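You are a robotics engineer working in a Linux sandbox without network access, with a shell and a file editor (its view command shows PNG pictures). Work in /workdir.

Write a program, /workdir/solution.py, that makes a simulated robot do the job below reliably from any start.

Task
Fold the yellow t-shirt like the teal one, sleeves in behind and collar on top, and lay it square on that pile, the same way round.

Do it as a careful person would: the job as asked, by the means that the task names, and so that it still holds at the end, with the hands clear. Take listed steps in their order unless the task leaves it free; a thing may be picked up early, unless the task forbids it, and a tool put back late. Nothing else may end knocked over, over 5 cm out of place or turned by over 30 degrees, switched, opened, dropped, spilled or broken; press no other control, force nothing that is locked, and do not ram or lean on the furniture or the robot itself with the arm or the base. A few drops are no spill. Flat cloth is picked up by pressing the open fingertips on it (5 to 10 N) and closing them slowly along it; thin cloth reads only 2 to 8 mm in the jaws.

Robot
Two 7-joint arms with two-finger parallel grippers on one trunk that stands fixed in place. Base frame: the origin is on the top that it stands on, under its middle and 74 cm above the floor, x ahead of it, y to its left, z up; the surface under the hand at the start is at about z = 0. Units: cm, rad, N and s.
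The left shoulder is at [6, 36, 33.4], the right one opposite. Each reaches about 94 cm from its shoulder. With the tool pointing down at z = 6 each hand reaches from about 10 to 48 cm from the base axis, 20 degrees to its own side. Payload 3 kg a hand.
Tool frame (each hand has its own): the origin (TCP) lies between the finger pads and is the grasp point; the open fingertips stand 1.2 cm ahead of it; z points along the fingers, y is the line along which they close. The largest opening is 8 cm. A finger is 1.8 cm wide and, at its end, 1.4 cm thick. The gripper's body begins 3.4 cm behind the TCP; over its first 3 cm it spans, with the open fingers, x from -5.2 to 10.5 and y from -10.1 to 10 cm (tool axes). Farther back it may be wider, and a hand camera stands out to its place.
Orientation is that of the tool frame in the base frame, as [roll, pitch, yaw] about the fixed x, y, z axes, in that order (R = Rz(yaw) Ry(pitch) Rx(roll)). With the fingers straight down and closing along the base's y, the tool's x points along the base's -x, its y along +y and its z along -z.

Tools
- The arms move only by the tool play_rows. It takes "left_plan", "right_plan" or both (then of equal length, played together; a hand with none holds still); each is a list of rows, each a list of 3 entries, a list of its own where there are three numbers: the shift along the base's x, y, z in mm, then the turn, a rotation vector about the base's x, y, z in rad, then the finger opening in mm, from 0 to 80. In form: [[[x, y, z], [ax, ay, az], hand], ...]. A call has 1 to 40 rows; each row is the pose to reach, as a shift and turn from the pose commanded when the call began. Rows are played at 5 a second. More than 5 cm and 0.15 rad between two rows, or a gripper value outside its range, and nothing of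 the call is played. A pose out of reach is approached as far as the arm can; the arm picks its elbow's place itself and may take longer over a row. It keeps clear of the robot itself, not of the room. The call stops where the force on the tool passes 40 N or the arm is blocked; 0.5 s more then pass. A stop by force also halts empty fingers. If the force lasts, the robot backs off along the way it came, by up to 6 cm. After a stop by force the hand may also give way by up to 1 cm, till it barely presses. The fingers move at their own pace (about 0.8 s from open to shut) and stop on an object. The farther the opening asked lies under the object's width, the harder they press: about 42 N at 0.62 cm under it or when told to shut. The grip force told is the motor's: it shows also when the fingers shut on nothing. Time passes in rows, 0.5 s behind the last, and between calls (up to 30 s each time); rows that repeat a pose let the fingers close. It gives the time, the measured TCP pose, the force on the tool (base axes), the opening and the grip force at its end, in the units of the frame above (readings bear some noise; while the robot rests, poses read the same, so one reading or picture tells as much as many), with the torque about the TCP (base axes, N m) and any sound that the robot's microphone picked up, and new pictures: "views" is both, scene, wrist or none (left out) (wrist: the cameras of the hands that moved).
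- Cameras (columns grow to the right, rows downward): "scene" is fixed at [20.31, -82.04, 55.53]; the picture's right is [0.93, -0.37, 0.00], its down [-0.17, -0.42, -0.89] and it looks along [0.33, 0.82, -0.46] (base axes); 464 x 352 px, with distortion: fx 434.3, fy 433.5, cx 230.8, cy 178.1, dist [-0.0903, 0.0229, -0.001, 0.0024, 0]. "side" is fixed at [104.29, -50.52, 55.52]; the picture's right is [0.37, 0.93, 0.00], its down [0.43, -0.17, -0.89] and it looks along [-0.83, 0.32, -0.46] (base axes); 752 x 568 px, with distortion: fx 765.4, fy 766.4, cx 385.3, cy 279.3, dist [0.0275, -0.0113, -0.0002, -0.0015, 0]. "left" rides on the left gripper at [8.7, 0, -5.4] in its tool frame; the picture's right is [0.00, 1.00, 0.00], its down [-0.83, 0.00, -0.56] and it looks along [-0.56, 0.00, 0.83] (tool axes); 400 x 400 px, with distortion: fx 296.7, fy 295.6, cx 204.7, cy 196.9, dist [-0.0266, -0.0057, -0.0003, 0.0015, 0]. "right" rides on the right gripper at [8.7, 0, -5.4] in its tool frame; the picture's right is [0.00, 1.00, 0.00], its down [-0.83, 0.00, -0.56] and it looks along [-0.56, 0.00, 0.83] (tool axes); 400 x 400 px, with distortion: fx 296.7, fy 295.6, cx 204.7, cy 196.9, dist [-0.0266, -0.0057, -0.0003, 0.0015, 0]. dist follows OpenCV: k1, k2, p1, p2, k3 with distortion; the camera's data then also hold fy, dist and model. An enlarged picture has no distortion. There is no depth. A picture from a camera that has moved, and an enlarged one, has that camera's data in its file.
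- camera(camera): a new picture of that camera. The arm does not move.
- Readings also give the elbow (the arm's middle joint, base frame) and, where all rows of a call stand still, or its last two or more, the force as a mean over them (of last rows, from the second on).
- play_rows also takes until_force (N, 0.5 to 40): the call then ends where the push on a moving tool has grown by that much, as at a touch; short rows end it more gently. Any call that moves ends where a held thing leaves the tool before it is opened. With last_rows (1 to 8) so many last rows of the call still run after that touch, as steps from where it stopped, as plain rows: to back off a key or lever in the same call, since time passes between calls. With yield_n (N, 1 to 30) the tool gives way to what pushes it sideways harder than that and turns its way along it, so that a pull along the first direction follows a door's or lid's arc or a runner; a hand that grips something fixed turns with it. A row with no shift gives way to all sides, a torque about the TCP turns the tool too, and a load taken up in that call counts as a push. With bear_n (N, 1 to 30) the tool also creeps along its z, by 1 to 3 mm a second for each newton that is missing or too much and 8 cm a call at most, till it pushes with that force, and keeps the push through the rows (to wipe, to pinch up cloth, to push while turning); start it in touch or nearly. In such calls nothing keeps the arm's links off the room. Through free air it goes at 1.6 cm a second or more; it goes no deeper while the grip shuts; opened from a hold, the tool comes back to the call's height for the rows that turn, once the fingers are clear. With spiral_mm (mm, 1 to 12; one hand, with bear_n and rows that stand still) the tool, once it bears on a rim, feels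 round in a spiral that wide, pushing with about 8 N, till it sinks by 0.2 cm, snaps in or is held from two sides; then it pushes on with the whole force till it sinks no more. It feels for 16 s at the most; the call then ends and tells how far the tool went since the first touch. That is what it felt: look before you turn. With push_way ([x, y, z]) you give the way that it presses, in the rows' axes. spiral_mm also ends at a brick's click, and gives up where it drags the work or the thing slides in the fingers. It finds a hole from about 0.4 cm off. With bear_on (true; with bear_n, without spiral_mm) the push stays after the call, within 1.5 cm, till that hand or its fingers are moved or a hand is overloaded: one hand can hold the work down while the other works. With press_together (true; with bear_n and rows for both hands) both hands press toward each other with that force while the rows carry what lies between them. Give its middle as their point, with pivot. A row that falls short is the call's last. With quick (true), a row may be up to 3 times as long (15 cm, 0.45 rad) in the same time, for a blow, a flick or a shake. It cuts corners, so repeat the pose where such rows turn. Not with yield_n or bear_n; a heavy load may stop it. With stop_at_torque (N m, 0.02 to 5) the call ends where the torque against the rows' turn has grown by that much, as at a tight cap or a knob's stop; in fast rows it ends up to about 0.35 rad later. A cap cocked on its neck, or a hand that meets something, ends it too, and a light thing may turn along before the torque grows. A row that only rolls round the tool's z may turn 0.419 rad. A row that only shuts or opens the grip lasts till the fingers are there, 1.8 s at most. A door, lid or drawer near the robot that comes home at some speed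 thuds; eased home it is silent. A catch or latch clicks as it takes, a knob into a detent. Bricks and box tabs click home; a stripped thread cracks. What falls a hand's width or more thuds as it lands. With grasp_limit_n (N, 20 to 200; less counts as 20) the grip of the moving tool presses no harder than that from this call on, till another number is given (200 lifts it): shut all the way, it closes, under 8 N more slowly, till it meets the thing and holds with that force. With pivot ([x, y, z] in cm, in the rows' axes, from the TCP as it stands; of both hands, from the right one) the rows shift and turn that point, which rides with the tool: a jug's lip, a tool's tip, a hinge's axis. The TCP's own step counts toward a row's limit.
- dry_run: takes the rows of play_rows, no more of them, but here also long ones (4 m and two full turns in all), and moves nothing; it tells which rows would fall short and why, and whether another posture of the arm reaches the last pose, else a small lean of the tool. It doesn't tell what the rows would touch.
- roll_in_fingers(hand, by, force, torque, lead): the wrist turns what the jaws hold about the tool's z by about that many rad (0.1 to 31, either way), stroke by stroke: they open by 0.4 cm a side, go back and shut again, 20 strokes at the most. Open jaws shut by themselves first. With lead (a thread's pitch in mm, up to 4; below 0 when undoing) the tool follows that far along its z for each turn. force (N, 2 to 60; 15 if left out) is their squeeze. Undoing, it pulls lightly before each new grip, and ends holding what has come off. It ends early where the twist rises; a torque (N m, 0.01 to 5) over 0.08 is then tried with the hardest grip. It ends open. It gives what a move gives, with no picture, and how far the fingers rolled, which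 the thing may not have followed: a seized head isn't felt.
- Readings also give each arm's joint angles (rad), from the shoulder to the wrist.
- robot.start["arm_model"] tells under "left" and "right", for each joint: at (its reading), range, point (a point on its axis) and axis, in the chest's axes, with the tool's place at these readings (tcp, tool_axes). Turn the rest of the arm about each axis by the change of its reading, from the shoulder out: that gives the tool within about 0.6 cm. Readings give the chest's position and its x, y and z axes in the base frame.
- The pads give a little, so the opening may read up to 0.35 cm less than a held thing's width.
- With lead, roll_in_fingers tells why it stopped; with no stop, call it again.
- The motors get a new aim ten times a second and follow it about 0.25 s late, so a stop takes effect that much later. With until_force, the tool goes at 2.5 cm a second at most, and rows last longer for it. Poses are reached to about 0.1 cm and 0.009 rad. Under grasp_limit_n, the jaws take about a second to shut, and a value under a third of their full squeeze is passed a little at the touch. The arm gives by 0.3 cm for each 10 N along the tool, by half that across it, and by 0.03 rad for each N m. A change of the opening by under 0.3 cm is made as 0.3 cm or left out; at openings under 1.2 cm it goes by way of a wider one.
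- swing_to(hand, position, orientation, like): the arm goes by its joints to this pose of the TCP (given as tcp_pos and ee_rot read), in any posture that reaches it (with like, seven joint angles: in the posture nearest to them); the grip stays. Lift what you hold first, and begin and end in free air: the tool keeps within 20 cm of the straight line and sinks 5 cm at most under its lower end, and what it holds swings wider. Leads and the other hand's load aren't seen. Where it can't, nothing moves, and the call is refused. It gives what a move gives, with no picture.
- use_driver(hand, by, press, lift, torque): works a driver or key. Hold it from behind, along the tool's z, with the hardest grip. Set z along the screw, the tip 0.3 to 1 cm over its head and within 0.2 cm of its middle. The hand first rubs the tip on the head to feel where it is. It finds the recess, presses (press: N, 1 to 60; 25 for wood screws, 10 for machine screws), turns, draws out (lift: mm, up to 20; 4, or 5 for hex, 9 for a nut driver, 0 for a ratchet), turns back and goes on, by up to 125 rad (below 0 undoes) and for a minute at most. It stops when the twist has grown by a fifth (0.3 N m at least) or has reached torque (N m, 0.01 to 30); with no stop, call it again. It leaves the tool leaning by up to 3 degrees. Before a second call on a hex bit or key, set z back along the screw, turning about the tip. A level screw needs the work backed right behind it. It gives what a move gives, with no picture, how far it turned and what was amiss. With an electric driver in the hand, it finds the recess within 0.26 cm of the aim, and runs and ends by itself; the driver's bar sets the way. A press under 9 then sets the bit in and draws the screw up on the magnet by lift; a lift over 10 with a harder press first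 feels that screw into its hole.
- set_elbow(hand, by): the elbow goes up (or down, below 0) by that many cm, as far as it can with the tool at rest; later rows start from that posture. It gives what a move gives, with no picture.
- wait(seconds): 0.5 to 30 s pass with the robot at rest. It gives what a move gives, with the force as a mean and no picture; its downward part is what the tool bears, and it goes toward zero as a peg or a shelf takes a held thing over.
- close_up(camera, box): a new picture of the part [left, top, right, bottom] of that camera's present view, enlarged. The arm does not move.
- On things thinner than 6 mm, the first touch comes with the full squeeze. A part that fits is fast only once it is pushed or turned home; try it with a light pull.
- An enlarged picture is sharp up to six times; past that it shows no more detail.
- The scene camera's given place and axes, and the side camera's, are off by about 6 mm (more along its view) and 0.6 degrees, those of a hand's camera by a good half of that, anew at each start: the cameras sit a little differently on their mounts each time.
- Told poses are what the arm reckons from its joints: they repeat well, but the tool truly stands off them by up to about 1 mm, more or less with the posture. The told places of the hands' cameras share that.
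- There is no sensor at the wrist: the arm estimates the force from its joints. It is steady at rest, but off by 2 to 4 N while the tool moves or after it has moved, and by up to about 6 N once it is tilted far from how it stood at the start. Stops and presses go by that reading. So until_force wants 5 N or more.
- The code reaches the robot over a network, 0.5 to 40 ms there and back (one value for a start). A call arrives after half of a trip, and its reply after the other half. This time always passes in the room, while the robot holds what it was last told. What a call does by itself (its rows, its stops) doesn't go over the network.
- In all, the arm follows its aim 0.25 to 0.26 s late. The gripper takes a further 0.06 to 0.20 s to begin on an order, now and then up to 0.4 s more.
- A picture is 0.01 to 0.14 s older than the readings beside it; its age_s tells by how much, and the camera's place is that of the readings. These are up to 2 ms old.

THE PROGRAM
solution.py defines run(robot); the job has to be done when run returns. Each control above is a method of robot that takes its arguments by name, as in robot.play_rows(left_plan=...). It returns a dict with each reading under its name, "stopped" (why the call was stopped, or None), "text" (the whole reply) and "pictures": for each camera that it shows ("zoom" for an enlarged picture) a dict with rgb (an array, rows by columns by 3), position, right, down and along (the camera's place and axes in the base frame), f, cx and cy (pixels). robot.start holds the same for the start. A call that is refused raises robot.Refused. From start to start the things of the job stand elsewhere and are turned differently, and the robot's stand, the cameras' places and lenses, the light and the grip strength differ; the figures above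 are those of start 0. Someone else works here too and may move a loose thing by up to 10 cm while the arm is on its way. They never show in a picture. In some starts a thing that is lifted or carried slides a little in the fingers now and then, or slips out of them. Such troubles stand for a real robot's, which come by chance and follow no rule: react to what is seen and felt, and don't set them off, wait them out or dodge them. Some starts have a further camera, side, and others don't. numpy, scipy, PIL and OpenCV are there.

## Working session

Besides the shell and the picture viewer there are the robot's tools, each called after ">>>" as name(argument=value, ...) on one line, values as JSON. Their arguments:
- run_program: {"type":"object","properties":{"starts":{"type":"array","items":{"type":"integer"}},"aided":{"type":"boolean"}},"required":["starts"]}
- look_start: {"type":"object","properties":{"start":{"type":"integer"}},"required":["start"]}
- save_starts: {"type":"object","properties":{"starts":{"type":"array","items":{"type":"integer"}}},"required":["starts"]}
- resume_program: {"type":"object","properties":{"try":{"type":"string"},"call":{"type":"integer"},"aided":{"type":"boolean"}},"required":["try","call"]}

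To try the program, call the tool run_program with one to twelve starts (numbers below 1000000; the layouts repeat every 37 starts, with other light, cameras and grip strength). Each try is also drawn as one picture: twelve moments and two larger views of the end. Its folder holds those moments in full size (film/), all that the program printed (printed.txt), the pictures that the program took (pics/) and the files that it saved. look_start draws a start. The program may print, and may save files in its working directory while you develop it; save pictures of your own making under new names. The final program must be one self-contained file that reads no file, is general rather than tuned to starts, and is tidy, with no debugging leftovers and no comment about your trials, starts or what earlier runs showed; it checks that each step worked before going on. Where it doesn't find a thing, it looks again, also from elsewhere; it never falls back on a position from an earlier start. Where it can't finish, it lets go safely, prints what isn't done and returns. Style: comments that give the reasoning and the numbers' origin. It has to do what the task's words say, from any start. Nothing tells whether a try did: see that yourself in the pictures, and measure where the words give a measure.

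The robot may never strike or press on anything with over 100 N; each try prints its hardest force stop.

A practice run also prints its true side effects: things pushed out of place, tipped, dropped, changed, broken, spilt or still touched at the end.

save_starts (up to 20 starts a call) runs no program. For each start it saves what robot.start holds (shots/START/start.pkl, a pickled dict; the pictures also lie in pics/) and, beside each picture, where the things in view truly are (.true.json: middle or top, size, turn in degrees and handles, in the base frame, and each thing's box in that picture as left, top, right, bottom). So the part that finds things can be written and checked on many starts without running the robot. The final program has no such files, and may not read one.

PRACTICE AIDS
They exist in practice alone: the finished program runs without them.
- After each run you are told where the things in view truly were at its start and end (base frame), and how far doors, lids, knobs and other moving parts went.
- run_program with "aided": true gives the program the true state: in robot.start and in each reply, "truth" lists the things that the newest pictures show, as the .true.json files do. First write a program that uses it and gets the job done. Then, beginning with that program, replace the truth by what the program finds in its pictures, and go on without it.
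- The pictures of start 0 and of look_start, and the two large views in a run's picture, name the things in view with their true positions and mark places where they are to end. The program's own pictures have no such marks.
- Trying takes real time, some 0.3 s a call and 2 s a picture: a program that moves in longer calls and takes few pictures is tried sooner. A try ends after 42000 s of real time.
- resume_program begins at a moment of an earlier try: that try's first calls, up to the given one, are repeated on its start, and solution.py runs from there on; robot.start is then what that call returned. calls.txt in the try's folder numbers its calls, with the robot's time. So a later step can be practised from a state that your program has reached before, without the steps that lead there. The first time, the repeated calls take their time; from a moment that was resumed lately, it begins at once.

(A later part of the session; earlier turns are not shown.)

```bash
cd /workdir; cat dev/e_see.py
```

```text
# ---------------------------------------------------------------------------------------------------------------------
# Seeing the shirt and the pile
# ---------------------------------------------------------------------------------------------------------------------

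OUTLINE = along_edges(mirrored(HALF_OUTLINE), 0.6)
# Parts of the outline to match: one side with the collar, that side's top edge from collar to cuff, the collar alone.
FLAT_SIDE = OUTLINE[OUTLINE[:, 0] > -5.8]
TOP_EDGE = FLAT_SIDE[(FLAT_SIDE[:, 1] > -8) | (FLAT_SIDE[:, 0] > 19)]
COLLAR = OUTLINE[(abs(OUTLINE[:, 0]) < 8.3) & (OUTLINE[:, 1] > -5)]
# The seam under the collar, which dips this low only on the shirt's front.
NECKLINE = along_edges(np.array([(-2, -6.8), (0, -7.2), (2, -6.8), (3.7, -5.7), (5, -4)]), 0.3)
# `edges` are the two directions from the apex along the cloth. A flaw is a misfit in cm; a flat hem corner has about 0.3.
Corner = collections.namedtuple('Corner', 'flaw apex edges')
CLEAN_CORNER = 0.8


def is_print(rgb, saturation=0.3):
    """The red and green print on the chest. Only a high saturation tells its green from the table's."""
    h, s, v = hsv(rgb)
    return ((h < 20) | (h > 345) | ((h > 74) & (h < 150))) & (s > saturation) & (v > 0.1)


def is_shirt(rgb):
    return is_yellow(rgb) | is_print(rgb, 0.55)


def unhidden(pic):
    """The pixels that the hand's own open fingers, in the picture's lower corners, do not cover."""
    v, u = np.indices(pic['rgb'].shape[:2])
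    return ((v - pic['cy']) / pic['f'] < 0.24) | (abs(u - pic['cx']) / pic['f'] < 0.3)


def signed_distance(mask):
    return np.where(mask, ndimage.distance_transform_edt(mask) - 0.5, 0.5 - ndimage.distance_transform_edt(~mask))


class Shape:
    """A garment's footprint near `centre`, from pictures read at height z (a number, or a function of the place).

    `depth` maps the distance inside its outline, `printed` is the area of print that shows. The map's 0.25 cm cells
    are about one pixel wide.
    """

    def __init__(self, pics, centre, z, test=is_shirt):
        self.grid = grid = Grid(centre, 45, 0.25)
        self.pics, self.z = pics, z(grid.xy) if callable(z) else np.full((grid.n, grid.n), z)
        depths = []
        for pic in pics:
            vote = grid.sample(pic, np.where(test(pic['rgb']), 1, -1) * unhidden(pic), self.z)
            seen = abs(vote) > 1e-3
            if (vote > 0).any():  # Unseen cells copy the nearest seen one, so that the picture's rim is no edge.
                nearest = ndimage.distance_transform_edt(~seen, return_distances=False, return_indices=True)
                blob = ndimage.binary_fill_holes(ndimage.binary_opening(vote[tuple(nearest)] > 0, iterations=2))
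                depths.append(np.where(ndimage.binary_closing(seen), signed_distance(blob) * grid.step, np.nan))
        # Two views are averaged as far as the cameras' errors explain their difference (0.8 cm). More than that is
        # raised cloth, which a slanting view throws outward, so the smaller outline is the truer.
        low, high = (how.reduce(depths + [np.full_like(self.z, np.nan)]) for how in (np.fmin, np.fmax))
        both = np.nan_to_num(low + np.minimum(high - low, 0.8) / 2, nan=-1)
        self.mask = ndimage.binary_fill_holes(largest(ndimage.gaussian_filter(both, 1) > 0))
        self.points = grid.xy[self.mask]
        self.area = len(self.points) * grid.step ** 2
        self.depth = signed_distance(self.mask) * grid.step
        on_print = sum(grid.sample(p, is_print(p['rgb']), self.z) for p in pics) > 0.5
        self.printed = ((self.depth > 2) & on_print).sum() * grid.step ** 2
        self.outline = np.zeros((0, 2))
        if self.area:  # Anticlockwise, a point every 0.25 cm.
            ring = max(cv2.findContours(self.mask.astype(np.uint8), cv2.RETR_EXTERNAL, cv2.CHAIN_APPROX_NONE)[0], key=len)
            ring = ndimage.gaussian_filter1d(grid.origin + grid.step * ring[:, 0, ::-1], 1.0, axis=0, mode='wrap')
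            self.outline = along_edges(ring if cv2.contourArea(ring.astype(np.float32), True) > 0 else ring[::-1], 0.25)

    def inside(self, xy):
        return self.grid.read(self.depth, np.asarray(xy, float))

    def raised(self, xy):
        return np.concatenate([xy, self.grid.read(self.z, xy)[..., None]], -1)

    def extent(self, frame, axis, ats, way):
        """Where the cloth ends along one axis of a frame, going one way, at places on the other axis."""
        local = frame.local(self.points)
        return np.array([way * (way * local[abs(local[:, 1 - axis] - at) < 0.4, axis]).max(initial=-99) for at in ats])

    def tip(self, near, way, reach, room, inset):
        """The place to pinch that lies farthest along `way`, within `reach` of a point; None if there is none."""
        points = self.grid.xy[(self.depth > inset) & (length(self.grid.xy - near) < reach)]
        points = points[room.footing(points) > 1]
        return points[np.argmax(points @ way)] if len(points) else None

    def change(self, pic, spot):
        """The share of the ground round a spot where a new picture, above the fingers, disagrees with this shape.

        Cloth that has come counts half, since raised cloth seen from close by also looks like that.
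        """
        near = Grid(spot, 7, 0.5)
        above_fingers = (np.indices(pic['rgb'].shape[:2])[0] - pic['cy']) / pic['f'] < 0.22
        vote = near.sample(pic, np.where(is_shirt(pic['rgb']), 1, -1) * above_fingers, self.raised(near.xy)[..., 2])
        depth = self.inside(near.xy)
        gone, come = (((sign * depth > 1.5) & (sign * vote < -0.5)).mean() for sign in (1, -1))
        LOG('   still', gone, come)
        return max(gone, come / 2)

    def lobes(self, room):
        """Six places to pinch that stand out farthest from the heap's core, as (how far, place, heading inward)."""
        core = self.depth > min(4.5, 0.8 * self.depth.max())
        beyond, nearest = ndimage.distance_transform_edt(~core, return_indices=True)
        beyond = beyond * self.grid.step * (self.depth > 1.1) * (room.footing(self.grid.xy) > 1.3)
        found = []
        for _ in range(6):
            index = np.unravel_index(beyond.argmax(), beyond.shape)
            spot = self.grid.xy[index]
            found.append((beyond[index], spot, bearing(self.grid.xy[tuple(nearest[:, index[0], index[1]])] - spot)))
            beyond[length(self.grid.xy - spot) < 6] = 0
        return found

    def corners(self):
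        """Places where two straight edges meet at about a right angle, best first.

        The edges are taken from 1.5 to 11 cm off the corner, which is longer than a cuff; so these are mostly the hem's.
        """
        ring, found = self.outline, []
        arm = np.arange(6, 45)
        for i in range(len(ring)):
            lines = []
            for part in (ring[(i + arm) % len(ring)], ring[(i - arm) % len(ring)]):
                middle = part.mean(0)
                spread, axes = np.linalg.eigh(np.cov((part - middle).T))
                lines.append((middle, axes[:, 1] * np.sign(axes[:, 1] @ (middle - ring[i])), np.sqrt(abs(spread[0]))))
            (p, u, rough_u), (q, v, rough_v) = lines
            angle = np.arccos(np.clip(u @ v, -1, 1))
            if not 0.95 < angle < 2.0 or self.inside(ring[i] + 3 * (u + v)) < 1:
                continue
            apex = p + u * np.linalg.solve(np.c_[u, -v], q - p)[0]
            found.append(Corner(rough_u + rough_v + 0.3 * length(apex - ring[i]) + 0.6 * abs(angle - 1.5), apex, (u, v)))
        best = []
        for corner in sorted(found, key=lambda c: c.flaw):
            if all(length(corner.apex - other.apex) > 6 for other in best):
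                best.append(corner)
        return best


def clean(corners):
    return [corner for corner in corners if corner.flaw < CLEAN_CORNER]


def fit(shape, points, frame):
    """Move a frame till its points lie on the shape's outline. Gives the flaw and the frame.

    The flaw is the rms miss in cm, each capped at 1.2: a true match has 0.1 to 0.3, about the pixel size. An even
    offset of up to 0.7 cm is forgiven, since blur and the cloth's thickness swell an outline.
    """
    def misses(p):
        depth = shape.inside(Frame(p[:2], p[2] / 20, frame.sign)(points))
        return depth - np.clip(np.median(depth), -0.7, 0.7)

    # The angle is scaled by a 20 cm lever, to be like the other two unknowns.
    found = optimize.least_squares(misses, [*frame.origin, 20 * frame.angle], loss='cauchy', f_scale=0.6, max_nfev=40)
    flaw = float(np.sqrt(np.mean(np.minimum(np.square(found.fun), 1.44))))
    return flaw, Frame(found.x[:2], found.x[2] / 20, frame.sign)


def find_pile(pics, near):
    """The flaw and frame of the teal shirt. Its sloping shoulders and the dip of its collar tell which way round it is."""
    shape = Shape(pics, near, PILE_TOP - 0.4, is_teal)
    if shape.area <= 300:  # The whole of it has about 380 square cm.
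        return np.inf, None
    middle, _, degrees = cv2.minAreaRect(shape.outline.astype(np.float32))
    return min((fit(shape, PILE_OUTLINE, Frame(middle, np.radians(degrees + 90 * k))) for k in range(4)), key=lambda f: f[0])


def find_tops(shape):
    """(flaw, frame) wherever a collar, a shoulder and its sleeve lie flat, best first; +x points to that sleeve.

    Every stretch of the outline as long as that from collar to cuff (93 points) is tried. If only the collar fits
    well, as when the sleeve is a little askew, the frame is the collar's.
    """
    ring, found = shape.outline, []
    cuff, collar = HALF_OUTLINE[7], HALF_OUTLINE[3]
    for sign in (1, -1):
        other = np.roll(ring, -93 * sign, 0)
        angles = np.pi / 2 + bearing(other - ring) - bearing((collar - cuff) * [sign, 1])
        frames = [Frame(p - Frame((0, 0), a, sign)((cuff + collar) / 2), a, sign)
                  for p, a in zip((ring + other)[::2] / 2, angles[::2])]
        rough = np.minimum(abs(shape.inside([f(TOP_EDGE) for f in frames])), 2.5).mean(1)
        minima = np.flatnonzero(rough == ndimage.minimum_filter1d(rough, 11, mode='wrap'))
        for i in minima[np.argsort(rough[minima])[:3]]:
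            flaw, frame = fit(shape, TOP_EDGE, frames[i])
            collar_flaw, own = fit(shape, COLLAR, frame)
            if flaw < 0.37:
                found.append((flaw, frame))
            elif flaw < 0.56 and collar_flaw < 0.23 and length(own.origin - frame.origin) < 2:
                found.append((flaw, own))
    return sorted(found, key=lambda f: f[0])


def neckline_contrast(shape, frame):
    """How much darker than the cloth on both sides the front's neck seam is, along most of it (in log brightness)."""
    normal = direction(np.gradient(NECKLINE, axis=0)) @ [[0, 1], [-1, 0]]
    shifts = patch(np.arange(-1.2, 1.3, 0.2), np.arange(-1, 1.1, 0.2))[:, None]
    best = 0
    for pic in shape.pics:
        light = np.log(cv2.GaussianBlur(pic['rgb'].astype(np.float32).sum(-1), (0, 0), 0.6) + 1)
        outer, seam, inner = (cv2.remap(light, *project(pic, shape.raised(frame(NECKLINE + shifts + d * normal))), cv2.INTER_LINEAR)
                              for d in (-0.55, 0, 0.55))
        dark = ndimage.uniform_filter1d(np.minimum(outer, inner) - seam, 5, axis=1)
        best = max(best, np.percentile(dark, 30, axis=1).max())
    return best


def face_up(shape, frame):
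    """Whether the print shows or, as that may be covered, a neck seam that stands out of the grain."""
    return shape.printed > 1.5 or neckline_contrast(shape, frame) > 0.025


def hem_frame(corner, across, along):
    """The shirt's frame, if this is its +x hem corner and these edges are its hem and its side."""
    sign = np.sign(wrap(bearing(across) - bearing(along)))
    turned = Frame((0, 0), bearing(along + unit(bearing(across) - sign * np.pi / 2)), sign)
    return Frame(corner.apex - turned(HALF_OUTLINE[10]), turned.angle, sign)


def find_flat_sides(shape, corners):
    """(flaw, the collar's frame, the hem's frame) for each hem corner that has the collar where it belongs.

    The side's own sleeve need not lie flat, as it will hang free. A collar that fits poorly must be right on its place.
    """
    for corner in corners:
        for across, along in itertools.permutations(corner.edges):
            hem = hem_frame(corner, across, along)
            fits = [fit(shape, COLLAR, Frame(hem([x, 0]), hem.angle, hem.sign)) for x in (-3, 0, 3)]
            for flaw, collar in sorted(fits, key=lambda f: f[0]):
                x, y = hem.local(collar.origin)
                LOG('   flat?', corner.apex, flaw, x, y, wrap(collar.angle - hem.angle)) if abs(x) < 8 and abs(y) < 8 else None
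                turn = abs(wrap(collar.angle - hem.angle))
                if (flaw < 0.3 and -4 < x < 2.5 and abs(y) < 3 and turn < 0.3
                        or flaw < 0.47 and abs(x) < 1 and abs(y) < 1.5 and turn < 0.06):
                    yield flaw + 0.1 * abs(x), collar, hem
                    break


def squared(shape, heading):
    """A frame on the line midway between the sides of a strip or packet, pointing roughly along `heading`."""
    middle, _, degrees = cv2.minAreaRect(shape.outline.astype(np.float32))
    frame = Frame(middle, min(np.radians(degrees + 90 * np.arange(4)), key=lambda a: abs(wrap(a - heading))))
    reach = np.ptp(frame.local(shape.outline)[:, 1]) / 2
    ys = np.linspace(2.5 - reach, reach - 5, 10)  # Clear of the round corners and the sloping shoulders.
    slope, shift = np.polyfit(ys, (shape.extent(frame, 0, ys, 1) + shape.extent(frame, 0, ys, -1)) / 2, 1)
    return Frame(frame([shift, 0]), frame.angle - np.arctan(slope))


def measure_packet(shape, heading):
    """A frame in the packet's middle, and its width and length."""
    frame = squared(shape, heading)
    local = frame.local(shape.outline)
    size = np.ptp(local, axis=0)
    frame = Frame(frame([0, local[:, 1].min() + size[1] / 2]), frame.angle)
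    LOG('packet size', size, 'sides', *(shape.extent(frame, 0, np.linspace(-8, 7, 6), way).round(1) for way in (1, -1)), 'ends', *(shape.extent(frame, 1, np.arange(-7.5, 8, 2.5), way).round(1) for way in (1, -1)))
    return frame, size


def untidiness(shape, pile):
    """The landed packet's worst fault, as a share of what is allowed.

    The task allows 2.5 cm off the pile's edges and size, and 1.5 cm sticking out. "Square, with the collar in the
    middle" is taken as: the collar's outline shows, within a sixth of the width of the middle and 16 degrees of
    straight, and the packet is turned by 9 degrees at most.
    """
    both = Shape(shape.pics, pile.origin, PILE_TOP + 0.5, lambda rgb: is_teal(rgb) | is_shirt(rgb))
    own, whole = (np.percentile(pile.local(s.outline), (2, 98), axis=0) for s in (shape, both))
    off = max(abs(own - [-PILE_HALF, PILE_HALF]).max(), abs(whole - own).max())
    size = abs(own[1] - own[0] - 2 * PILE_HALF).max()
    frame, span = measure_packet(shape, pile.angle)
    ats = np.outer(span[::-1] / 2 - 1, np.linspace(-1, 1, 30))
    sides = np.array([way * shape.extent(frame, axis, ats[axis], way) for axis in (0, 1) for way in (1, -1)])
    sides[2] -= np.interp(abs(ats[1]), *HALF_OUTLINE[:6].T)  # The collar's own outline is not sticking out.
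    jut = (sides.max(1) - np.percentile(sides, 70, axis=1)).max()
    flaw, collar = min((fit(shape, COLLAR[abs(COLLAR[:, 0]) < 7], Frame(frame([x, span[1] / 2]), frame.angle))
                        for x in (-3, 0, 3)), key=lambda f: f[0])
    faults = [off / 2.5, size / 2.5, jut / 1.5, flaw / 0.45, abs(frame.local(collar.origin)[0]) / 3.2,
              abs(wrap(frame.angle - pile.angle)) / 0.16, abs(wrap(collar.angle - pile.angle)) / 0.28]
    LOG('LANDED own', own, 'whole', whole, 'off', off, 'size', own[1] - own[0], 'jut', jut, 'faults', np.array(faults))
    return max(faults)
```

```bash
cd /workdir; cat dev/f_moves.py
```

```text
# ---------------------------------------------------------------------------------------------------------------------
# Handling cloth
# ---------------------------------------------------------------------------------------------------------------------

# A pinch: the opening to start from (mm), the cloth's extra thickness, the least width that the jaws should read, and
# how much further into the cloth to try again. Each layer caught adds about 0.1 cm to the reading, so `least` tells
# whether all were caught. Loose layers, as at the hem, need a wider opening for the lower ones to buckle up.
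Pinch = collections.namedtuple('Pinch', 'opening thickness least further')
AT_SEAM = Pinch(30, 0, 0.14, 0.8)
AT_TIP = Pinch(28, 0.2, 0.14, 0.8)
AT_CORNER = Pinch(30, 0, 0.22, 0.6)
AT_OPEN_HEM = Pinch(42, 0, 0.32, 1.3)
AT_STRIP = Pinch(40, 0.15, 0.26, 0.3)
AT_PACKET = Pinch(42, 0.5, 0.28, 0.4)
# Readings in cm: empty jaws read under the first, and jaws that have not shut on cloth over the second.
EMPTY, JAMMED = 0.08, 1.5
# The whole teal shirt fits its outline better than this; one that is partly covered does not.
PILE_FLAW = 0.45


class Setback(Exception):
    """A step failed: let go, look again and go on from what is seen."""


class NoWay(Setback):
    """The arms cannot do a step; it has not been begun."""


class Lost(Exception):
    """The job cannot be finished."""


def at_speed(stops, speed):
    return [dict(stop, speed=speed) for stop in stops]


def spaced(stop, more):
    """The stop with the hands further apart."""
    return {h: shifted(stop[h], more / 2 * direction((stop[h] - stop[OTHER[h]])[:2])) for h in HANDS}


class Worker:
    """Looking, pinching, carrying and pushing, each with its check."""

    def __init__(self, robot):
        self.arms = Arms(robot)
        self.holding = set()
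        self.room = self.plan = None
        self.failed_plans = []
        self.gains = dict.fromkeys(HANDS, np.ones(3))
        self.empty_pinches = self.alarms = 0
        self.let_go = np.full((2, 2), np.inf)
        self.dice = np.random.default_rng(0)

    def move(self, *stops, **options):
        """A move that has to succeed. Its plan is blamed for a stop, unless the cloth merely left the fingers."""
        if not self.arms.move(*stops, **options):
            why = self.arms.reading['stopped'] or 'an arm fell short'
            if self.plan and 'left the' not in why:
                self.failed_plans.append(self.plan)
            raise Setback(why)
        self.check_hold()

    def check_hold(self):
        if any(self.arms.width(h) < EMPTY for h in self.holding):
            raise Setback('the cloth slipped out of the fingers')

    def swing(self, goal):
        """Swing the hands to their poses, parking one if it is in the other's way. Gives those that did not get there."""
        todo = list(goal)
        for _ in range(2):
            todo = [h for h in todo if not self.arms.swing(h, goal[h])]
        if todo and len(goal) == 2:
            first, second = todo[0], OTHER[todo[0]]
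            if any(self.arms.swing(second, p) for p in PARKED[second]):
                todo = [h for h in (first, second) if not self.arms.swing(h, goal[h])]
        return todo

    def picture(self, hand):
        return balanced(self.arms.picture(hand), self.gains[hand])

    def look(self, target):
        """A picture from each side, from 56 cm up: high enough for the whole shirt, with neither arm in the view."""
        for ahead, apart in ((15, 27), (22, 32), (12, 38)):
            eyes = {h: np.array([0.5 * target[0] + ahead, 0.6 * target[1] + apart * SIDE[h], 56]) for h in HANDS}
            if not self.swing({h: camera_pose(eyes[h], target) for h in HANDS}):
                break
        return [self.picture(h) for h in HANDS]

    def watch(self, hand, target, height):
        """One picture from as nearly overhead as this hand can get, with the other arm out of the line of sight."""
        offsets = np.vstack([[0, 0], *(r * unit(np.arange(6) * np.pi / 3) for r in (11, 22))])
        eyes = np.array([(*(target + offset), height) for offset in offsets for _ in range(5)])
        poses = np.array([camera_pose(eye, target, middle_yaw(hand, target) + 0.9 * (k % 5 - 2)) for k, eye in enumerate(eyes)])
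        spheres, cost = self.room.arm_cost(hand, poses)
        theirs = links(OTHER[hand], self.arms.now(OTHER[hand]))[0]
        seen = np.c_[target + np.vstack([[0, 0], 13 * unit(np.arange(6) * np.pi / 3)]), np.zeros(7)]
        sight = np.linspace(eyes[:, None], seen, 8).transpose(1, 0, 2, 3).reshape(len(eyes), -1, 1, 3)
        cost += worry(gaps(spheres, theirs) - 2) + 0.5 * worry((length(sight - theirs) - RADII).min((1, 2)) / 2)
        cost += 0.015 * length(eyes[:, :2] - target) + 0.03 * abs(poses[:, 3] - self.arms.now(hand)[3])
        if not any(self.arms.swing(hand, p) for p in poses[np.argsort(cost)[:8]]):
            raise NoWay('no way to a place to look from')
        return [self.picture(hand)]

    def first_clash(self, room, stops):
        """Like Arms.first_miss, for the grippers meeting each other, the table or the pile between the stops."""
        steps, ends = self.arms.steps(stops)
        poses = {h: np.array([step.get(h, self.arms.now(h)) for step in steps]) for h in HANDS}
        meet = gaps(*(links(h, poses[h])[0] for h in HANDS), first=FLANGE + 1) < 0
        for hands, bad in [(HANDS, meet)] + [([h], room.headroom(poses[h]) < 0) for h in steps[0]]:
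            if bad[2:].any():  # The first two rows only leave where the hands already are.
                LOG('   clash', hands, 'stop', int(np.searchsorted(ends, 2 + bad[2:].argmax())))
                return hands, int(np.searchsorted(ends, 2 + bad[2:].argmax()))
        return None

    def ready_poses(self, plan, variety):
        """Where to swing the free hands before a plan: well above their pinches, and clear of each other.

        The posture that an arm comes down in depends on where it starts, so `variety` adds chance for new attempts.
        """
        offsets = np.vstack([[0, 0], *(r * unit(np.arange(6) * np.pi / 3) for r in (4, 8))])
        poses, spheres, costs = {}, {}, {}
        for h, first in plan.stops[0].items():
            above = [shifted(backed(first, up), offset) for up in (17, 24) for offset in offsets]
            poses[h] = np.array([self.arms.now(h)] if h in self.holding else above if h in plan.pinching else [first])
            spheres[h], cost = self.room.arm_cost(h, poses[h])
            costs[h] = (cost + worry(links(h, poses[h])[1] - 23) + worry(length(poses[h][:, :2]) - 16)
                        + 0.03 * length(poses[h][:, :3] - first[:3]) + variety * self.dice.random(len(cost)))
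        total = costs['left'][:, None] + costs['right'] + worry((gaps(spheres['left'][:, None], spheres['right']) - 3) / 2)
        return {h: poses[h][k] for h, k in zip(HANDS, np.unravel_index(total.argmin(), total.shape)) if h not in self.holding}

    def approach(self, plans):
        """Find the best plan that the arms can play from end to end, and bring them near its start.

        Gives the plan, a stop 9 cm above its pinches, and its stops. Each miss makes the poses round it dearer in all
        plans, so the search moves on to other leans, twists and places.
        """
        for failed, plan, hand in itertools.product(self.failed_plans[-3:], plans, HANDS):
            plan.shun(hand, [stop[hand] for stop in failed.stops], itertools.repeat(0.6))
        swings = 0
        for attempt in range(60):
            plan = self.plan = min(plans, key=lambda p: p.cost)
            ready, miss = self.ready_poses(plan, 0.15 * swings), None
            to_go = [self.arms.now(h) - p for h, p in ready.items()]
            if attempt % 12 == 11 or any(length(d[:3]) > 13 or abs(d[3]) > 1.1 for d in to_go):
                swings += 1
                if swings > 8:
                    break
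                refused = self.swing(ready)
                miss = refused and (refused, 0)
            stops = [{h: stop[h] for h in plan.moving} for stop in plan.stops]
            hover = {h: backed(p, 9, 55) if h in plan.pinching else p for h, p in stops[0].items()}
            miss = miss or self.first_clash(plan.room, [hover, *stops]) or self.arms.first_miss([hover, *stops])
            if not miss:
                LOG('plan cost', plan.cost, 'extra', plan.extra, 'tries', attempt, 'swings', swings)
                return plan, hover, stops
            for hand, other_plan in itertools.product(miss[0], plans):
                other_plan.shun(hand, [plan.stops[max(miss[1] - back, 0)][hand] for back in (1, 2)], (0.8, 0.25))
        raise NoWay('the arms have no way for the next step')

    def pinch(self, poses, pinches):
        """Come down to just above the cloth, press on it with 8 N (the task says 5 to 10) and shut along it."""
        low = {h: changed(p, p[2] + 0.12 + pinches[h].thickness + 0.5 * length(p[4:6]), pinches[h].opening)
               for h, p in poses.items()}  # A leaning finger touches earlier, with its edge.
        shut = {h: changed(p, grip=0) for h, p in low.items()}
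        self.move({h: backed(p, 2.0) for h, p in low.items()}, dict(low, speed=6))
        self.arms.move(low, low, shut, shut, bear_n=8, push_way=[0, 0, -1])

    def check_unmoved(self, shape, spots):
        """From just above the pinches, see whether someone has moved the shirt since it was measured.

        The limit rises with each alarm in a row, so that a heap that only looks different from here cannot stall the job.
        """
        pics = self.arms.reading['pictures']
        change = max(shape.change(balanced(pics[h], self.gains[h]), spot) for h, spot in spots.items())
        self.alarms = self.alarms + 1 if change > 0.15 * (1 + self.alarms) else 0
        if self.alarms:
            raise Setback('the shirt has been moved')

    def take(self, shape, plans):
        """Pinch the cloth as the best playable plan has it. Gives that plan's further stops and its note."""
        if not plans:
            raise NoWay('no place to take the cloth to')
        plan, hover, stops = self.approach(plans)
        if plan.pinching:
            self.move(dict(hover, speed=13), views='wrist')
            self.check_unmoved(shape, {h: stops[0][h][:2] for h in plan.pinching})
            self.pinch({h: stops[0][h] for h in plan.pinching}, plan.pinching)
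            for _ in range(2):
                thin = {h: pinch for h, pinch in plan.pinching.items() if not pinch.least <= self.arms.width(h) < JAMMED}
                if not thin:
                    break
                LOG('REPINCH', list(thin), [self.arms.width(h) for h in thin])
                # Rise before opening, or the fingers would push the cloth apart. Taking the press off can read as a
                # stop, so the move gets a second go.
                clear = [{h: backed(self.arms.now(h), 0.8) for h in thin},
                         {h: backed(self.arms.now(h), 2.5, thin[h].opening) for h in thin}]
                if not self.arms.move(*clear):
                    self.move(*clear)
                if len(plan.moving) == 2:
                    for stop, h in itertools.product(stops, thin):
                        stop[h] = shifted(stop[h], thin[h].further * direction((stop[OTHER[h]] - stop[h])[:2]))
                self.pinch({h: stops[0][h] for h in thin}, thin)
            self.holding |= set(plan.pinching)
            caught = all(AT_SEAM.least <= self.arms.width(h) < JAMMED for h in plan.pinching)
            self.empty_pinches = 0 if caught else self.empty_pinches + 1
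            if not caught:
                raise Setback('a pinch caught nothing')
        return stops[1:], plan.note

    def lift(self, *stops):
        """Go straight up out of the press, then through the stops. A stop right at the start is only the press ending."""
        clear = {h: shifted(self.arms.now(h), (0, 0, 1.2)) for h in self.holding}
        try:
            self.move(clear, *stops)
        except Setback:
            self.check_hold()
            if any(length((self.arms.now(h) - p)[:3]) > 2 for h, p in clear.items()):
                raise
            LOG('LIFT again')
            self.move(clear, *stops)

    def release(self, hands, onward=None):
        """Open only a little, so as not to plough the cloth, sweep `onward` if given, and draw back along the fingers."""
        self.holding -= set(hands)
        if hands:
            self.arms.move({h: changed(self.arms.now(h), grip=20 if onward else 32) for h in hands})
            if onward:
                self.arms.move(dict({h: changed(onward[h], grip=32) for h in hands}, speed=8))
            self.arms.move({h: backed(self.arms.now(h), 4) for h in hands},
                           {h: backed(self.arms.now(h), 12, 80) for h in hands})

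    def carry_and_lay(self, stops, feel=0.0, speeds=(23, 22, 11), sweep=False):
        """Play the stops of carried(), with `speeds` for the carry, the lay and its end, and let go.

        Where the length of the held edge is unsure, the hands draw apart by up to `feel` more, till it pulls with 6 N
        (just above the force reading's error), and then keep that spacing.
        """
        if feel:
            self.lift(*at_speed(stops[:4], speeds[0]))
            self.arms.move(dict(spaced(stops[4], feel), speed=2.5), until_force=6)
            self.check_hold()
            lacking = (length((stops[4]['left'] - stops[4]['right'])[:2]) + feel
                       - length((self.arms.now('left') - self.arms.now('right'))[:2]))
            LOG('stretch lacking', lacking)
            stops = [spaced(stop, -max(lacking, 0)) for stop in stops]
        else:
            self.lift(*at_speed([*stops[:3], stops[4]], speeds[0]))
        onward = stops.pop() if sweep else None
        self.move(*at_speed(stops[5:-1], speeds[1]), *at_speed(stops[-1:], speeds[2]))
        self.let_go = np.array([stops[-1][h][:2] for h in HANDS])
        self.release(HANDS, onward)

    def see_pile(self, pics, near):
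        """Update the pile's place if the pictures show all of it. A push cannot turn it by a quarter, only by a little."""
        flaw, pile = find_pile(pics, near.origin)
        LOG('   pile', flaw, pile and (near.local(pile.origin).round(1).tolist(), round(np.degrees(wrap(pile.angle - near.angle)), 1)))
        if flaw < PILE_FLAW:
            self.room.pile = Frame(pile.origin, near.angle + wrap(4 * (pile.angle - near.angle)) / 4)
        return flaw < PILE_FLAW

    def follow_pile(self, pics):
        """Pictures aimed at the shirt see the pile aslant, so if it seems to have moved, it is measured from above."""
        known = self.room.pile
        flaw, pile = find_pile(pics, known.origin)
        if flaw < PILE_FLAW and length(pile.origin - known.origin) > 2:
            LOG('PILE MOVED?', flaw, known.local(pile.origin))
            self.see_pile(self.watch_pile(pile.origin), known)

    def watch_pile(self, target):
        hand = min(HANDS, key=lambda h: length(target - BASE[h]))
        self.swing({OTHER[hand]: PARKED[OTHER[hand]][0]})
        return self.watch(hand, target, 46)

    def push_pile(self, goal, loaded):
        """Slide the pile slowly to a goal, and reckon its place from where the hand got to, until it is seen again."""
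        plan, hover, stops = self.approach(push_plans(self.room, goal, loaded))
        hand, = hover
        beside, touch, *_, end = (stop[hand] for stop in stops)
        LOG('PUSH', hand, self.room.pile.local(goal.origin), 'lean', length(touch[4:6]), 'yaw', wrap(touch[3] - goal.angle), 'at', self.room.pile.local(touch[:2]))
        self.move(hover, {hand: backed(beside, 4)}, {hand: beside, 'speed': 8}, {hand: touch, 'speed': 6})
        self.arms.move({hand: end, 'speed': 9})
        now = self.arms.now(hand)
        self.room.pile = Frame(goal.origin + (now - end)[:2], goal.angle)
        clear = shifted(now, 0.6 * (beside - touch)[:2])
        self.move({hand: clear}, {hand: backed(clear, 12, 80)})

    def move_bare_pile(self, goal):
        """Push the pile, if need be, and measure it, till it is near enough to the goal."""
        for _ in range(3):
            before = self.room.pile.origin
            if length(before - goal.origin) > NEAR_ENOUGH:
                self.push_pile(goal, loaded=False)
            expected = self.room.pile
            if not self.see_pile(self.watch_pile(expected.origin), expected):
                self.see_pile(self.look((before + expected.origin) / 2), expected)
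            LOG.truth(LOG.last, 'PUSHED')
            if length(self.room.pile.origin - goal.origin) <= NEAR_ENOUGH:
                return
```

```bash
cd /workdir; sed -n 1,250p dev/g_job.py
```

```text
# ---------------------------------------------------------------------------------------------------------------------
# The job
# ---------------------------------------------------------------------------------------------------------------------

# The whole job takes about 300 s, so a fresh start is only worth making while a good deal more than that is left.
LAST_FRESH_START = 800
TIME_LIMIT = 1200
MOST_STEPS = 200
# The flat shirt covers 1480 square cm and its print about 40. With more than 15 of that in view, the front is up.
PRINT_IN_VIEW = 15
# A way to take the shirt for a lay: where and how each hand pinches, the lay's tracks and site, and a cost to add.
Option = collections.namedtuple('Option', 'grips pinches tracks site cost')


class Job(Worker):
    """Looks at the shirt, does the step that its stage calls for, and looks again.

    `home` is where the pile was found and `waiting` where it stands during the folding. `lays` are those made since
    the shirt was last shaken out, `shakes` the parts that it was shaken out by since the last of them.
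    """

    def __init__(self, robot):
        super().__init__(robot)
        self.stage, self.centre, self.heading, self.berth = 'open', None, 0.0, None
        self.home = self.waiting = self.seat = None
        self.lays, self.shakes, self.tried = [], [], collections.Counter()
        # A refused call, or an outline that the geometry cannot use, is dealt with like any other setback.
        self.setbacks = (Setback, robot.Refused, ValueError, IndexError)

    # Finding things

    def survey(self):
        """Look over the whole table from high up, from three pairs of places if need be. Gives the shirt's shape."""
        for x, y, z in ((33, 24, 72), (24, 36, 70), (42, 24, 64)):
            self.swing({h: camera_pose(np.array([x, y * SIDE[h], z]), [x + 7, y * SIDE[h]]) for h in HANDS})
            pics = [self.picture(h) for h in HANDS]
            LOG.truth(LOG.last, 'SURVEY')
            if not self.room:
                for k, h in enumerate(HANDS):  # Between the robot's feet there is sure to be table.
                    gains = colour_gains(pics[k], np.pad(patch(range(16), SIDE[h] * np.arange(9, 23)), ((0, 0), (0, 1))))
                    pics[k], self.gains[h] = balanced(pics[k], gains), gains * self.gains[h]
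                LOG('gains', *self.gains.values())
                flaw, pile = min((find_pile([pic], (35, 28 * SIDE[h])) for h, pic in zip(HANDS, pics)), key=lambda f: f[0])
                if flaw > 0.6:
                    continue
                self.room, self.home, self.waiting = Room(*find_table(pics), pile), pile, pile
                LOG('room', flaw, self.room.edges, pile.origin, round(np.degrees(pile.angle)))
            shape = max((Shape(pics, (35, y), self.cloth_height) for y in (-20, 25)), key=lambda s: s.area)
            if shape.area > 100:
                self.centre = shape.points.mean(0)
                return shape
        raise Lost('the yellow shirt was not found' if self.room else 'the pile was not found')

    def cloth_height(self, xy):
        """The height of the shirt's outline, which grows with its layers."""
        if self.stage in ('landed', 'home'):
            return np.full(xy.shape[:-1], PILE_TOP + 1.3)
        return self.room.height(xy) + dict(strip=1.0, packet=1.7).get(self.stage, 0.5)

    def see_shirt(self):
        """Measure the shirt where it should be; look again if it is at the view's rim, and everywhere if it is gone."""
        on_pile = self.stage in ('landed', 'home')
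        for _ in range(2):
            pics = self.watch_pile(self.centre) if on_pile else self.look(self.centre)
            LOG.truth(LOG.last, 'LOOK ' + self.stage)
            if not on_pile:
                self.follow_pile(pics)
            shape = Shape(pics, self.centre, self.cloth_height)
            if shape.area < 100:
                return self.survey()
            before, self.centre = self.centre, shape.points.mean(0)
            if length(self.centre - before) < 15:
                break
        LOG('area', round(shape.area), 'print', shape.printed)
        return shape

    def make_room(self, shape):
        """Leave the pile where it is if the four kinds of lay have easy sites; otherwise slide it to where they do."""
        rated = []
        for room in waiting_rooms(self.room):
            if room is self.room or shape.inside(way_of(self.home, room.pile)).max() < 0:
                room.docks = find_docks(room, self.home)
                cost = sum(least_cost(room, kind) for kind in ('side', 'hem', 'shoulders'))
                cost += np.mean([least_cost(room, 'wide', [h]) for h in HANDS])
                LOG('waiting', self.home.local(room.pile.origin), cost)
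                rated.append((cost + 0.5 * (room is not self.room), room))
                if cost < 7.5:
                    break
        self.room = min(rated, key=lambda r: r[0])[1]
        self.waiting, self.room.pile = self.room.pile, self.home
        if self.waiting is not self.home:
            self.move_bare_pile(self.waiting)

    # Opening the shirt

    def inset(self, usual):
        """How far inside the cloth's edge to pinch: further in after each pinch that came up empty."""
        return usual + 0.4 * min(self.empty_pinches, 3)

    def carry_plan(self, grips, pinches, tracks, cost, note, twist_cost):
        """A plan for a whole pinch, carry and lay; short carries that keep the cloth off the robot's feet are liked."""
        tracks = carried(grips, tracks)
        cost += 0.3 * worry(self.room.off_robot(swept({h: track[1:5] for h, track in tracks.items()})).min())
        cost += 0.003 * length(tracks['left'][4] - tracks['left'][1])
        return Plan(self.room, facing(tracks), pinches, cost, note, twist_cost=twist_cost)

    def lay_plans(self, options):
        """Plans for the 30 likeliest options that have footing for their pinches and do not cross the arms."""
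        options = [o for o in options if direction(o.grips['left'] - o.grips['right'])[1] > -0.75
                   and min(self.room.footing(o.grips[h][:2]) for h in o.pinches) > 0.7]
        options.sort(key=lambda o: o.site.total + o.cost + min(reach_cost(o.grips) / 2, 5))
        return [self.carry_plan(grips, pinches, {h: self.room.over_pile(site.frame(track)) for h, track in tracks.items()},
                                site.cost + cost, site, 0.4) for grips, pinches, tracks, site, cost in options[:30]]

    def cone_plans(self, spot, heading, part, side):
        """Plans to hang the shirt from one spot, 55 cm up, which is clear of the table, and to trail it for the other hand.

        If it is known which part is held (and, for a cuff, on which side), the hands are chosen to suit the later lays.
        """
        plans = []
        for holder in self.holding or HANDS:
            sleeve_hand = OTHER[holder] if part == 'hem' else holder
            later = least_cost(self.room, 'wide', [sleeve_hand])
            if side:
                later += least_cost(self.room, 'shoulders', [holder if side > 0 else OTHER[holder]])
            pinches, twists = ({}, (0,)) if self.holding else ({holder: AT_TIP}, TWISTS[:5] + (np.pi,))
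            for site in sites(self.room, 'cone', holder)[:6]:
                high, low = site.frame(site.lay.tracks[holder][:2])
                middle = [middle_yaw(holder, xy) for xy in (spot, high)]
                first, last = middle + wrap(np.array([heading, site.frame.angle + np.pi]) - middle)
                track = [(*spot, first), (*(spot + 0.15 * (high - spot))[:2], max(24, spot[2]), first),
                         (*(spot + high)[:2] / 2, 50, (first + last) / 2), (*high[:2], 55, last), (*low, last)]
                plans.append(Plan(self.room, {holder: track}, pinches, site.cost + later, (site.frame, sleeve_hand), twists))
        return plans

    def shake_out(self, shape, spot, heading, part, side=0):
        """Hang the shirt from one spot, take its lowest tip with the other hand, and lay it out wide between the two.

        From wherever it hangs, the lowest tip is a cuff or a hem corner; and from one of those, it is the far one.
        """
        stops, (frame, sleeve_hand) = self.take(shape, self.cone_plans(spot, heading, part, side))
        self.stage, self.centre = 'open', frame([0, 15])
        self.shakes = [part] if self.lays else self.shakes + [part]
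        self.lays, self.tried = [], collections.Counter(held=part == 'held')
        self.lift(*stops)

        holder, = self.holding
        held = self.arms.now(holder)[:3]
        shape = Shape(self.watch(OTHER[holder], frame([0, 6]), 40), frame([0, 6]), self.cloth_height)
        LOG.truth(LOG.last, 'WATCH cone')
        points = shape.grid.xy[shape.depth > self.inset(1.0)]
        points = points[(length(points - frame([0, 4])) < 20) & (self.room.footing(points) > 1)]
        if not len(points):
            self.put_down()
            raise Setback('the trailing tip is out of reach')
        grips = {holder: held, OTHER[holder]: self.room.spot(points[length(points - held[:2]).argmax()])}
        options = [Option(grips, {OTHER[holder]: AT_SEAM}, site.lay.tracks, site, 0) for site in sites(self.room, 'wide', sleeve_hand)]
        stops, site = self.take(shape, self.lay_plans(options))
        LOG('WIDE', site.frame.origin, round(np.degrees(site.frame.angle)), site.frame.sign, 'sleeve hand', sleeve_hand, 'laycost', site.lay.cost)
        self.centre = site.frame([0, -15])
        self.carry_and_lay(stops, feel=2.0)

    def shoulder_grip(self, shape, top, x):
        return self.room.spot(top([x, np.clip(shape.extent(top, 1, [x], 1)[0], -5.5, -1) - self.inset(1.3)]))

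    def lay_on_side(self, shape, tops, corners):
        """The first fold. It needs the shirt face up, four fifths open, and straight along one fold line."""
        options = []
        is_open = shape.area > 1150 and shape.printed > PRINT_IN_VIEW
        for flaw, collar, hem in find_flat_sides(shape, clean(corners) if is_open else []):
            grips = self.shoulder_grip(shape, collar, SHOULDER[0]), self.room.spot(hem([HEM_FOLD[0], -43 + self.inset(1.4)]))
            chord = length((grips[0] - grips[1])[:2])
            LOG('  side', collar.sign, 'flaw', flaw, 'chord', chord, 'inside', shape.inside(grips[0][:2]))
            # A lay by the hem leaves the shirt as flat as it gets, so after one, a fair match has to do.
            if shape.inside(grips[0][:2]) > 0.8 and (flaw < 0.33 and abs(chord - CHORD) < 1.3 or 'hem' in self.lays):
                flaw += 0.25 * all(top.sign != collar.sign for _, top in tops)  # A side with a flat sleeve is the better.
                options += [Option(pair(hand, *grips), {hand: AT_SEAM, OTHER[hand]: AT_OPEN_HEM},
                                   pair(hand, *side_tracks(site.lay.drag, chord + STRETCH)), site, 2 * flaw)
                            for hand in HANDS for site in sites(self.room, 'side', hand) if site.frame.sign != collar.sign]
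        stops, site = self.take(shape, self.lay_plans(options))
        self.stage, self.berth, self.centre, self.heading = 'side', site.frame, site.frame([-3, -20]), site.frame.angle
        self.lays.append('side')
        LOG('SIDE berth', site.frame([0, -21.5]), round(np.degrees(site.frame.angle)), site.frame.sign, 'drag', site.lay.drag, 'last True')
        self.carry_and_lay(stops)

    def end_options(self, kind, grips, span, up):
        """Options to lay the shirt face up; one that is face down is turned over by swapping the grips' tracks."""
        return [Option(pair(hand, *grips[::1 if up else -1]), dict.fromkeys(HANDS, AT_CORNER if kind == 'hem' else AT_SEAM),
                       pair(hand, *end_tracks(kind, (span + STRETCH) / 2, site.lay.drag)), site, 0)
                for hand in HANDS for site in sites(self.room, kind, hand)]

    def lay_by_end(self, shape, kind, options, feel):
        """Straight after a shake-out, another is better than an awkward lay; the more have been made, the less so."""
        limit = least_cost(self.room, kind) + (9 if self.lays else 1.2 + len(self.shakes))
        plans = self.lay_plans(options)
        LOG('  limit', kind, limit, min([plan.cost for plan in plans] + [99])) if plans else None
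        stops, site = self.take(shape, [plan for plan in plans if plan.cost < limit])
        self.centre = site.frame([0, -21])
        self.lays.append(kind)
        LOG('END LAY', kind, self.centre, round(np.degrees(site.frame.angle)), 'drag', site.lay.drag)
        self.carry_and_lay(stops, feel, sweep=kind == 'hem')

    def lay_by_hem(self, shape, tops, corners):
        """The hem is two corners in line (within 11 degrees), 32.6 cm apart or a little less where it is wavy."""
        options, up = [], shape.printed > PRINT_IN_VIEW
        is_repeat = up and self.lays[-1:] == ['hem']
        for a, b in itertools.permutations([] if is_repeat else corners, 2):
            frame = Frame(b.apex, bearing(a.apex - b.apex) + np.pi / 2)
            in_line = all(frame.axes[1] @ sum(c.edges) > 0.7 and abs(c.edges @ frame.axes[0]).max() > 0.982 for c in (a, b))
            if in_line and 27.5 < length(a.apex - b.apex) < 33.5 and clean([a, b]):
                grips = [self.room.spot(c.apex + self.inset(1.3) * sum(c.edges)) for c in (a, b)]
                options += self.end_options('hem', grips, 2 * (HALF_OUTLINE[10, 0] - self.inset(1.3)), up)
        self.lay_by_end(shape, 'hem', options, 0.8)

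    def lay_by_shoulders(self, shape, tops, corners):
        """Each shoulder is pinched as far out as its seam lies free, from 11 down to 7.5 cm off the middle."""
        options = []
        if tops and self.lays[-1:] != ['shoulders']:
            top = Frame(tops[0][1].origin, tops[0][1].angle)
            xs = np.arange(11, 7, -0.5)
            seam = np.interp(xs, *HALF_OUTLINE[:8].T)
            flat = [way * xs[(shape.inside(top(np.c_[way * (xs + 1), seam - 1.8])) > 0.3)
                             & (shape.extent(top, 1, way * xs, 1) < seam + 2.5)] for way in (1, -1)]
            LOG('  shoulders', [x[:1] for x in flat], 'up', face_up(shape, top))
            if all(len(x) for x in flat):
                grips = [self.shoulder_grip(shape, top, x[0]) for x in flat]
                options = self.end_options('shoulders', grips, length((grips[0] - grips[1])[:2]), face_up(shape, top))
        self.lay_by_end(shape, 'shoulders', options, 0)

    def shake_grips(self, shape, tops, corners):
        """Spots to hang the shirt from, as (place, heading, part, side): cuffs, then hem corners, then any lobe.

        Parts that were tried lately, and spots that were only just let go of, would give the same result; they go last.
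        """
        lobes = shape.lobes(self.room)
        if not self.shakes:  # A heap's longest lobe is mostly the hem; the lobe next to it is likelier to be a sleeve.
            others = [lobe for lobe in lobes[1:] if lobe[0] > 0.8 * lobes[1][0]]
            lobes = sorted(others, key=lambda lobe: length(lobe[1] - lobes[0][1])) + lobes
        if 'side' in self.lays:  # A spoilt fold comes undone best from its collar end.
            lobes.sort(key=lambda lobe: -lobe[1] @ unit(self.heading))
        grips = [(top(CUFF), bearing(top([0, -25]) - top(CUFF)), 'cuff', top.sign * (1 if face_up(shape, top) else -1))
                 for flaw, top in tops if flaw < 0.37]
        grips += [(c.apex + self.inset(1.3) * sum(c.edges), bearing(sum(c.edges)), 'hem', 0) for c in clean(corners)]
        grips += [(spot + self.inset(0) * unit(heading), heading, f'lobe {k}', 0) for k, (_, spot, heading) in enumerate(lobes)]
        return sorted((grip for grip in grips if self.room.footing(grip[0]) > 1.2),
                      key=lambda grip: self.shakes[1:][-3:].count(grip[2]) + (not self.lays and length(self.let_go - grip[0]).min() < 7))

    def open_out(self, shape):
```

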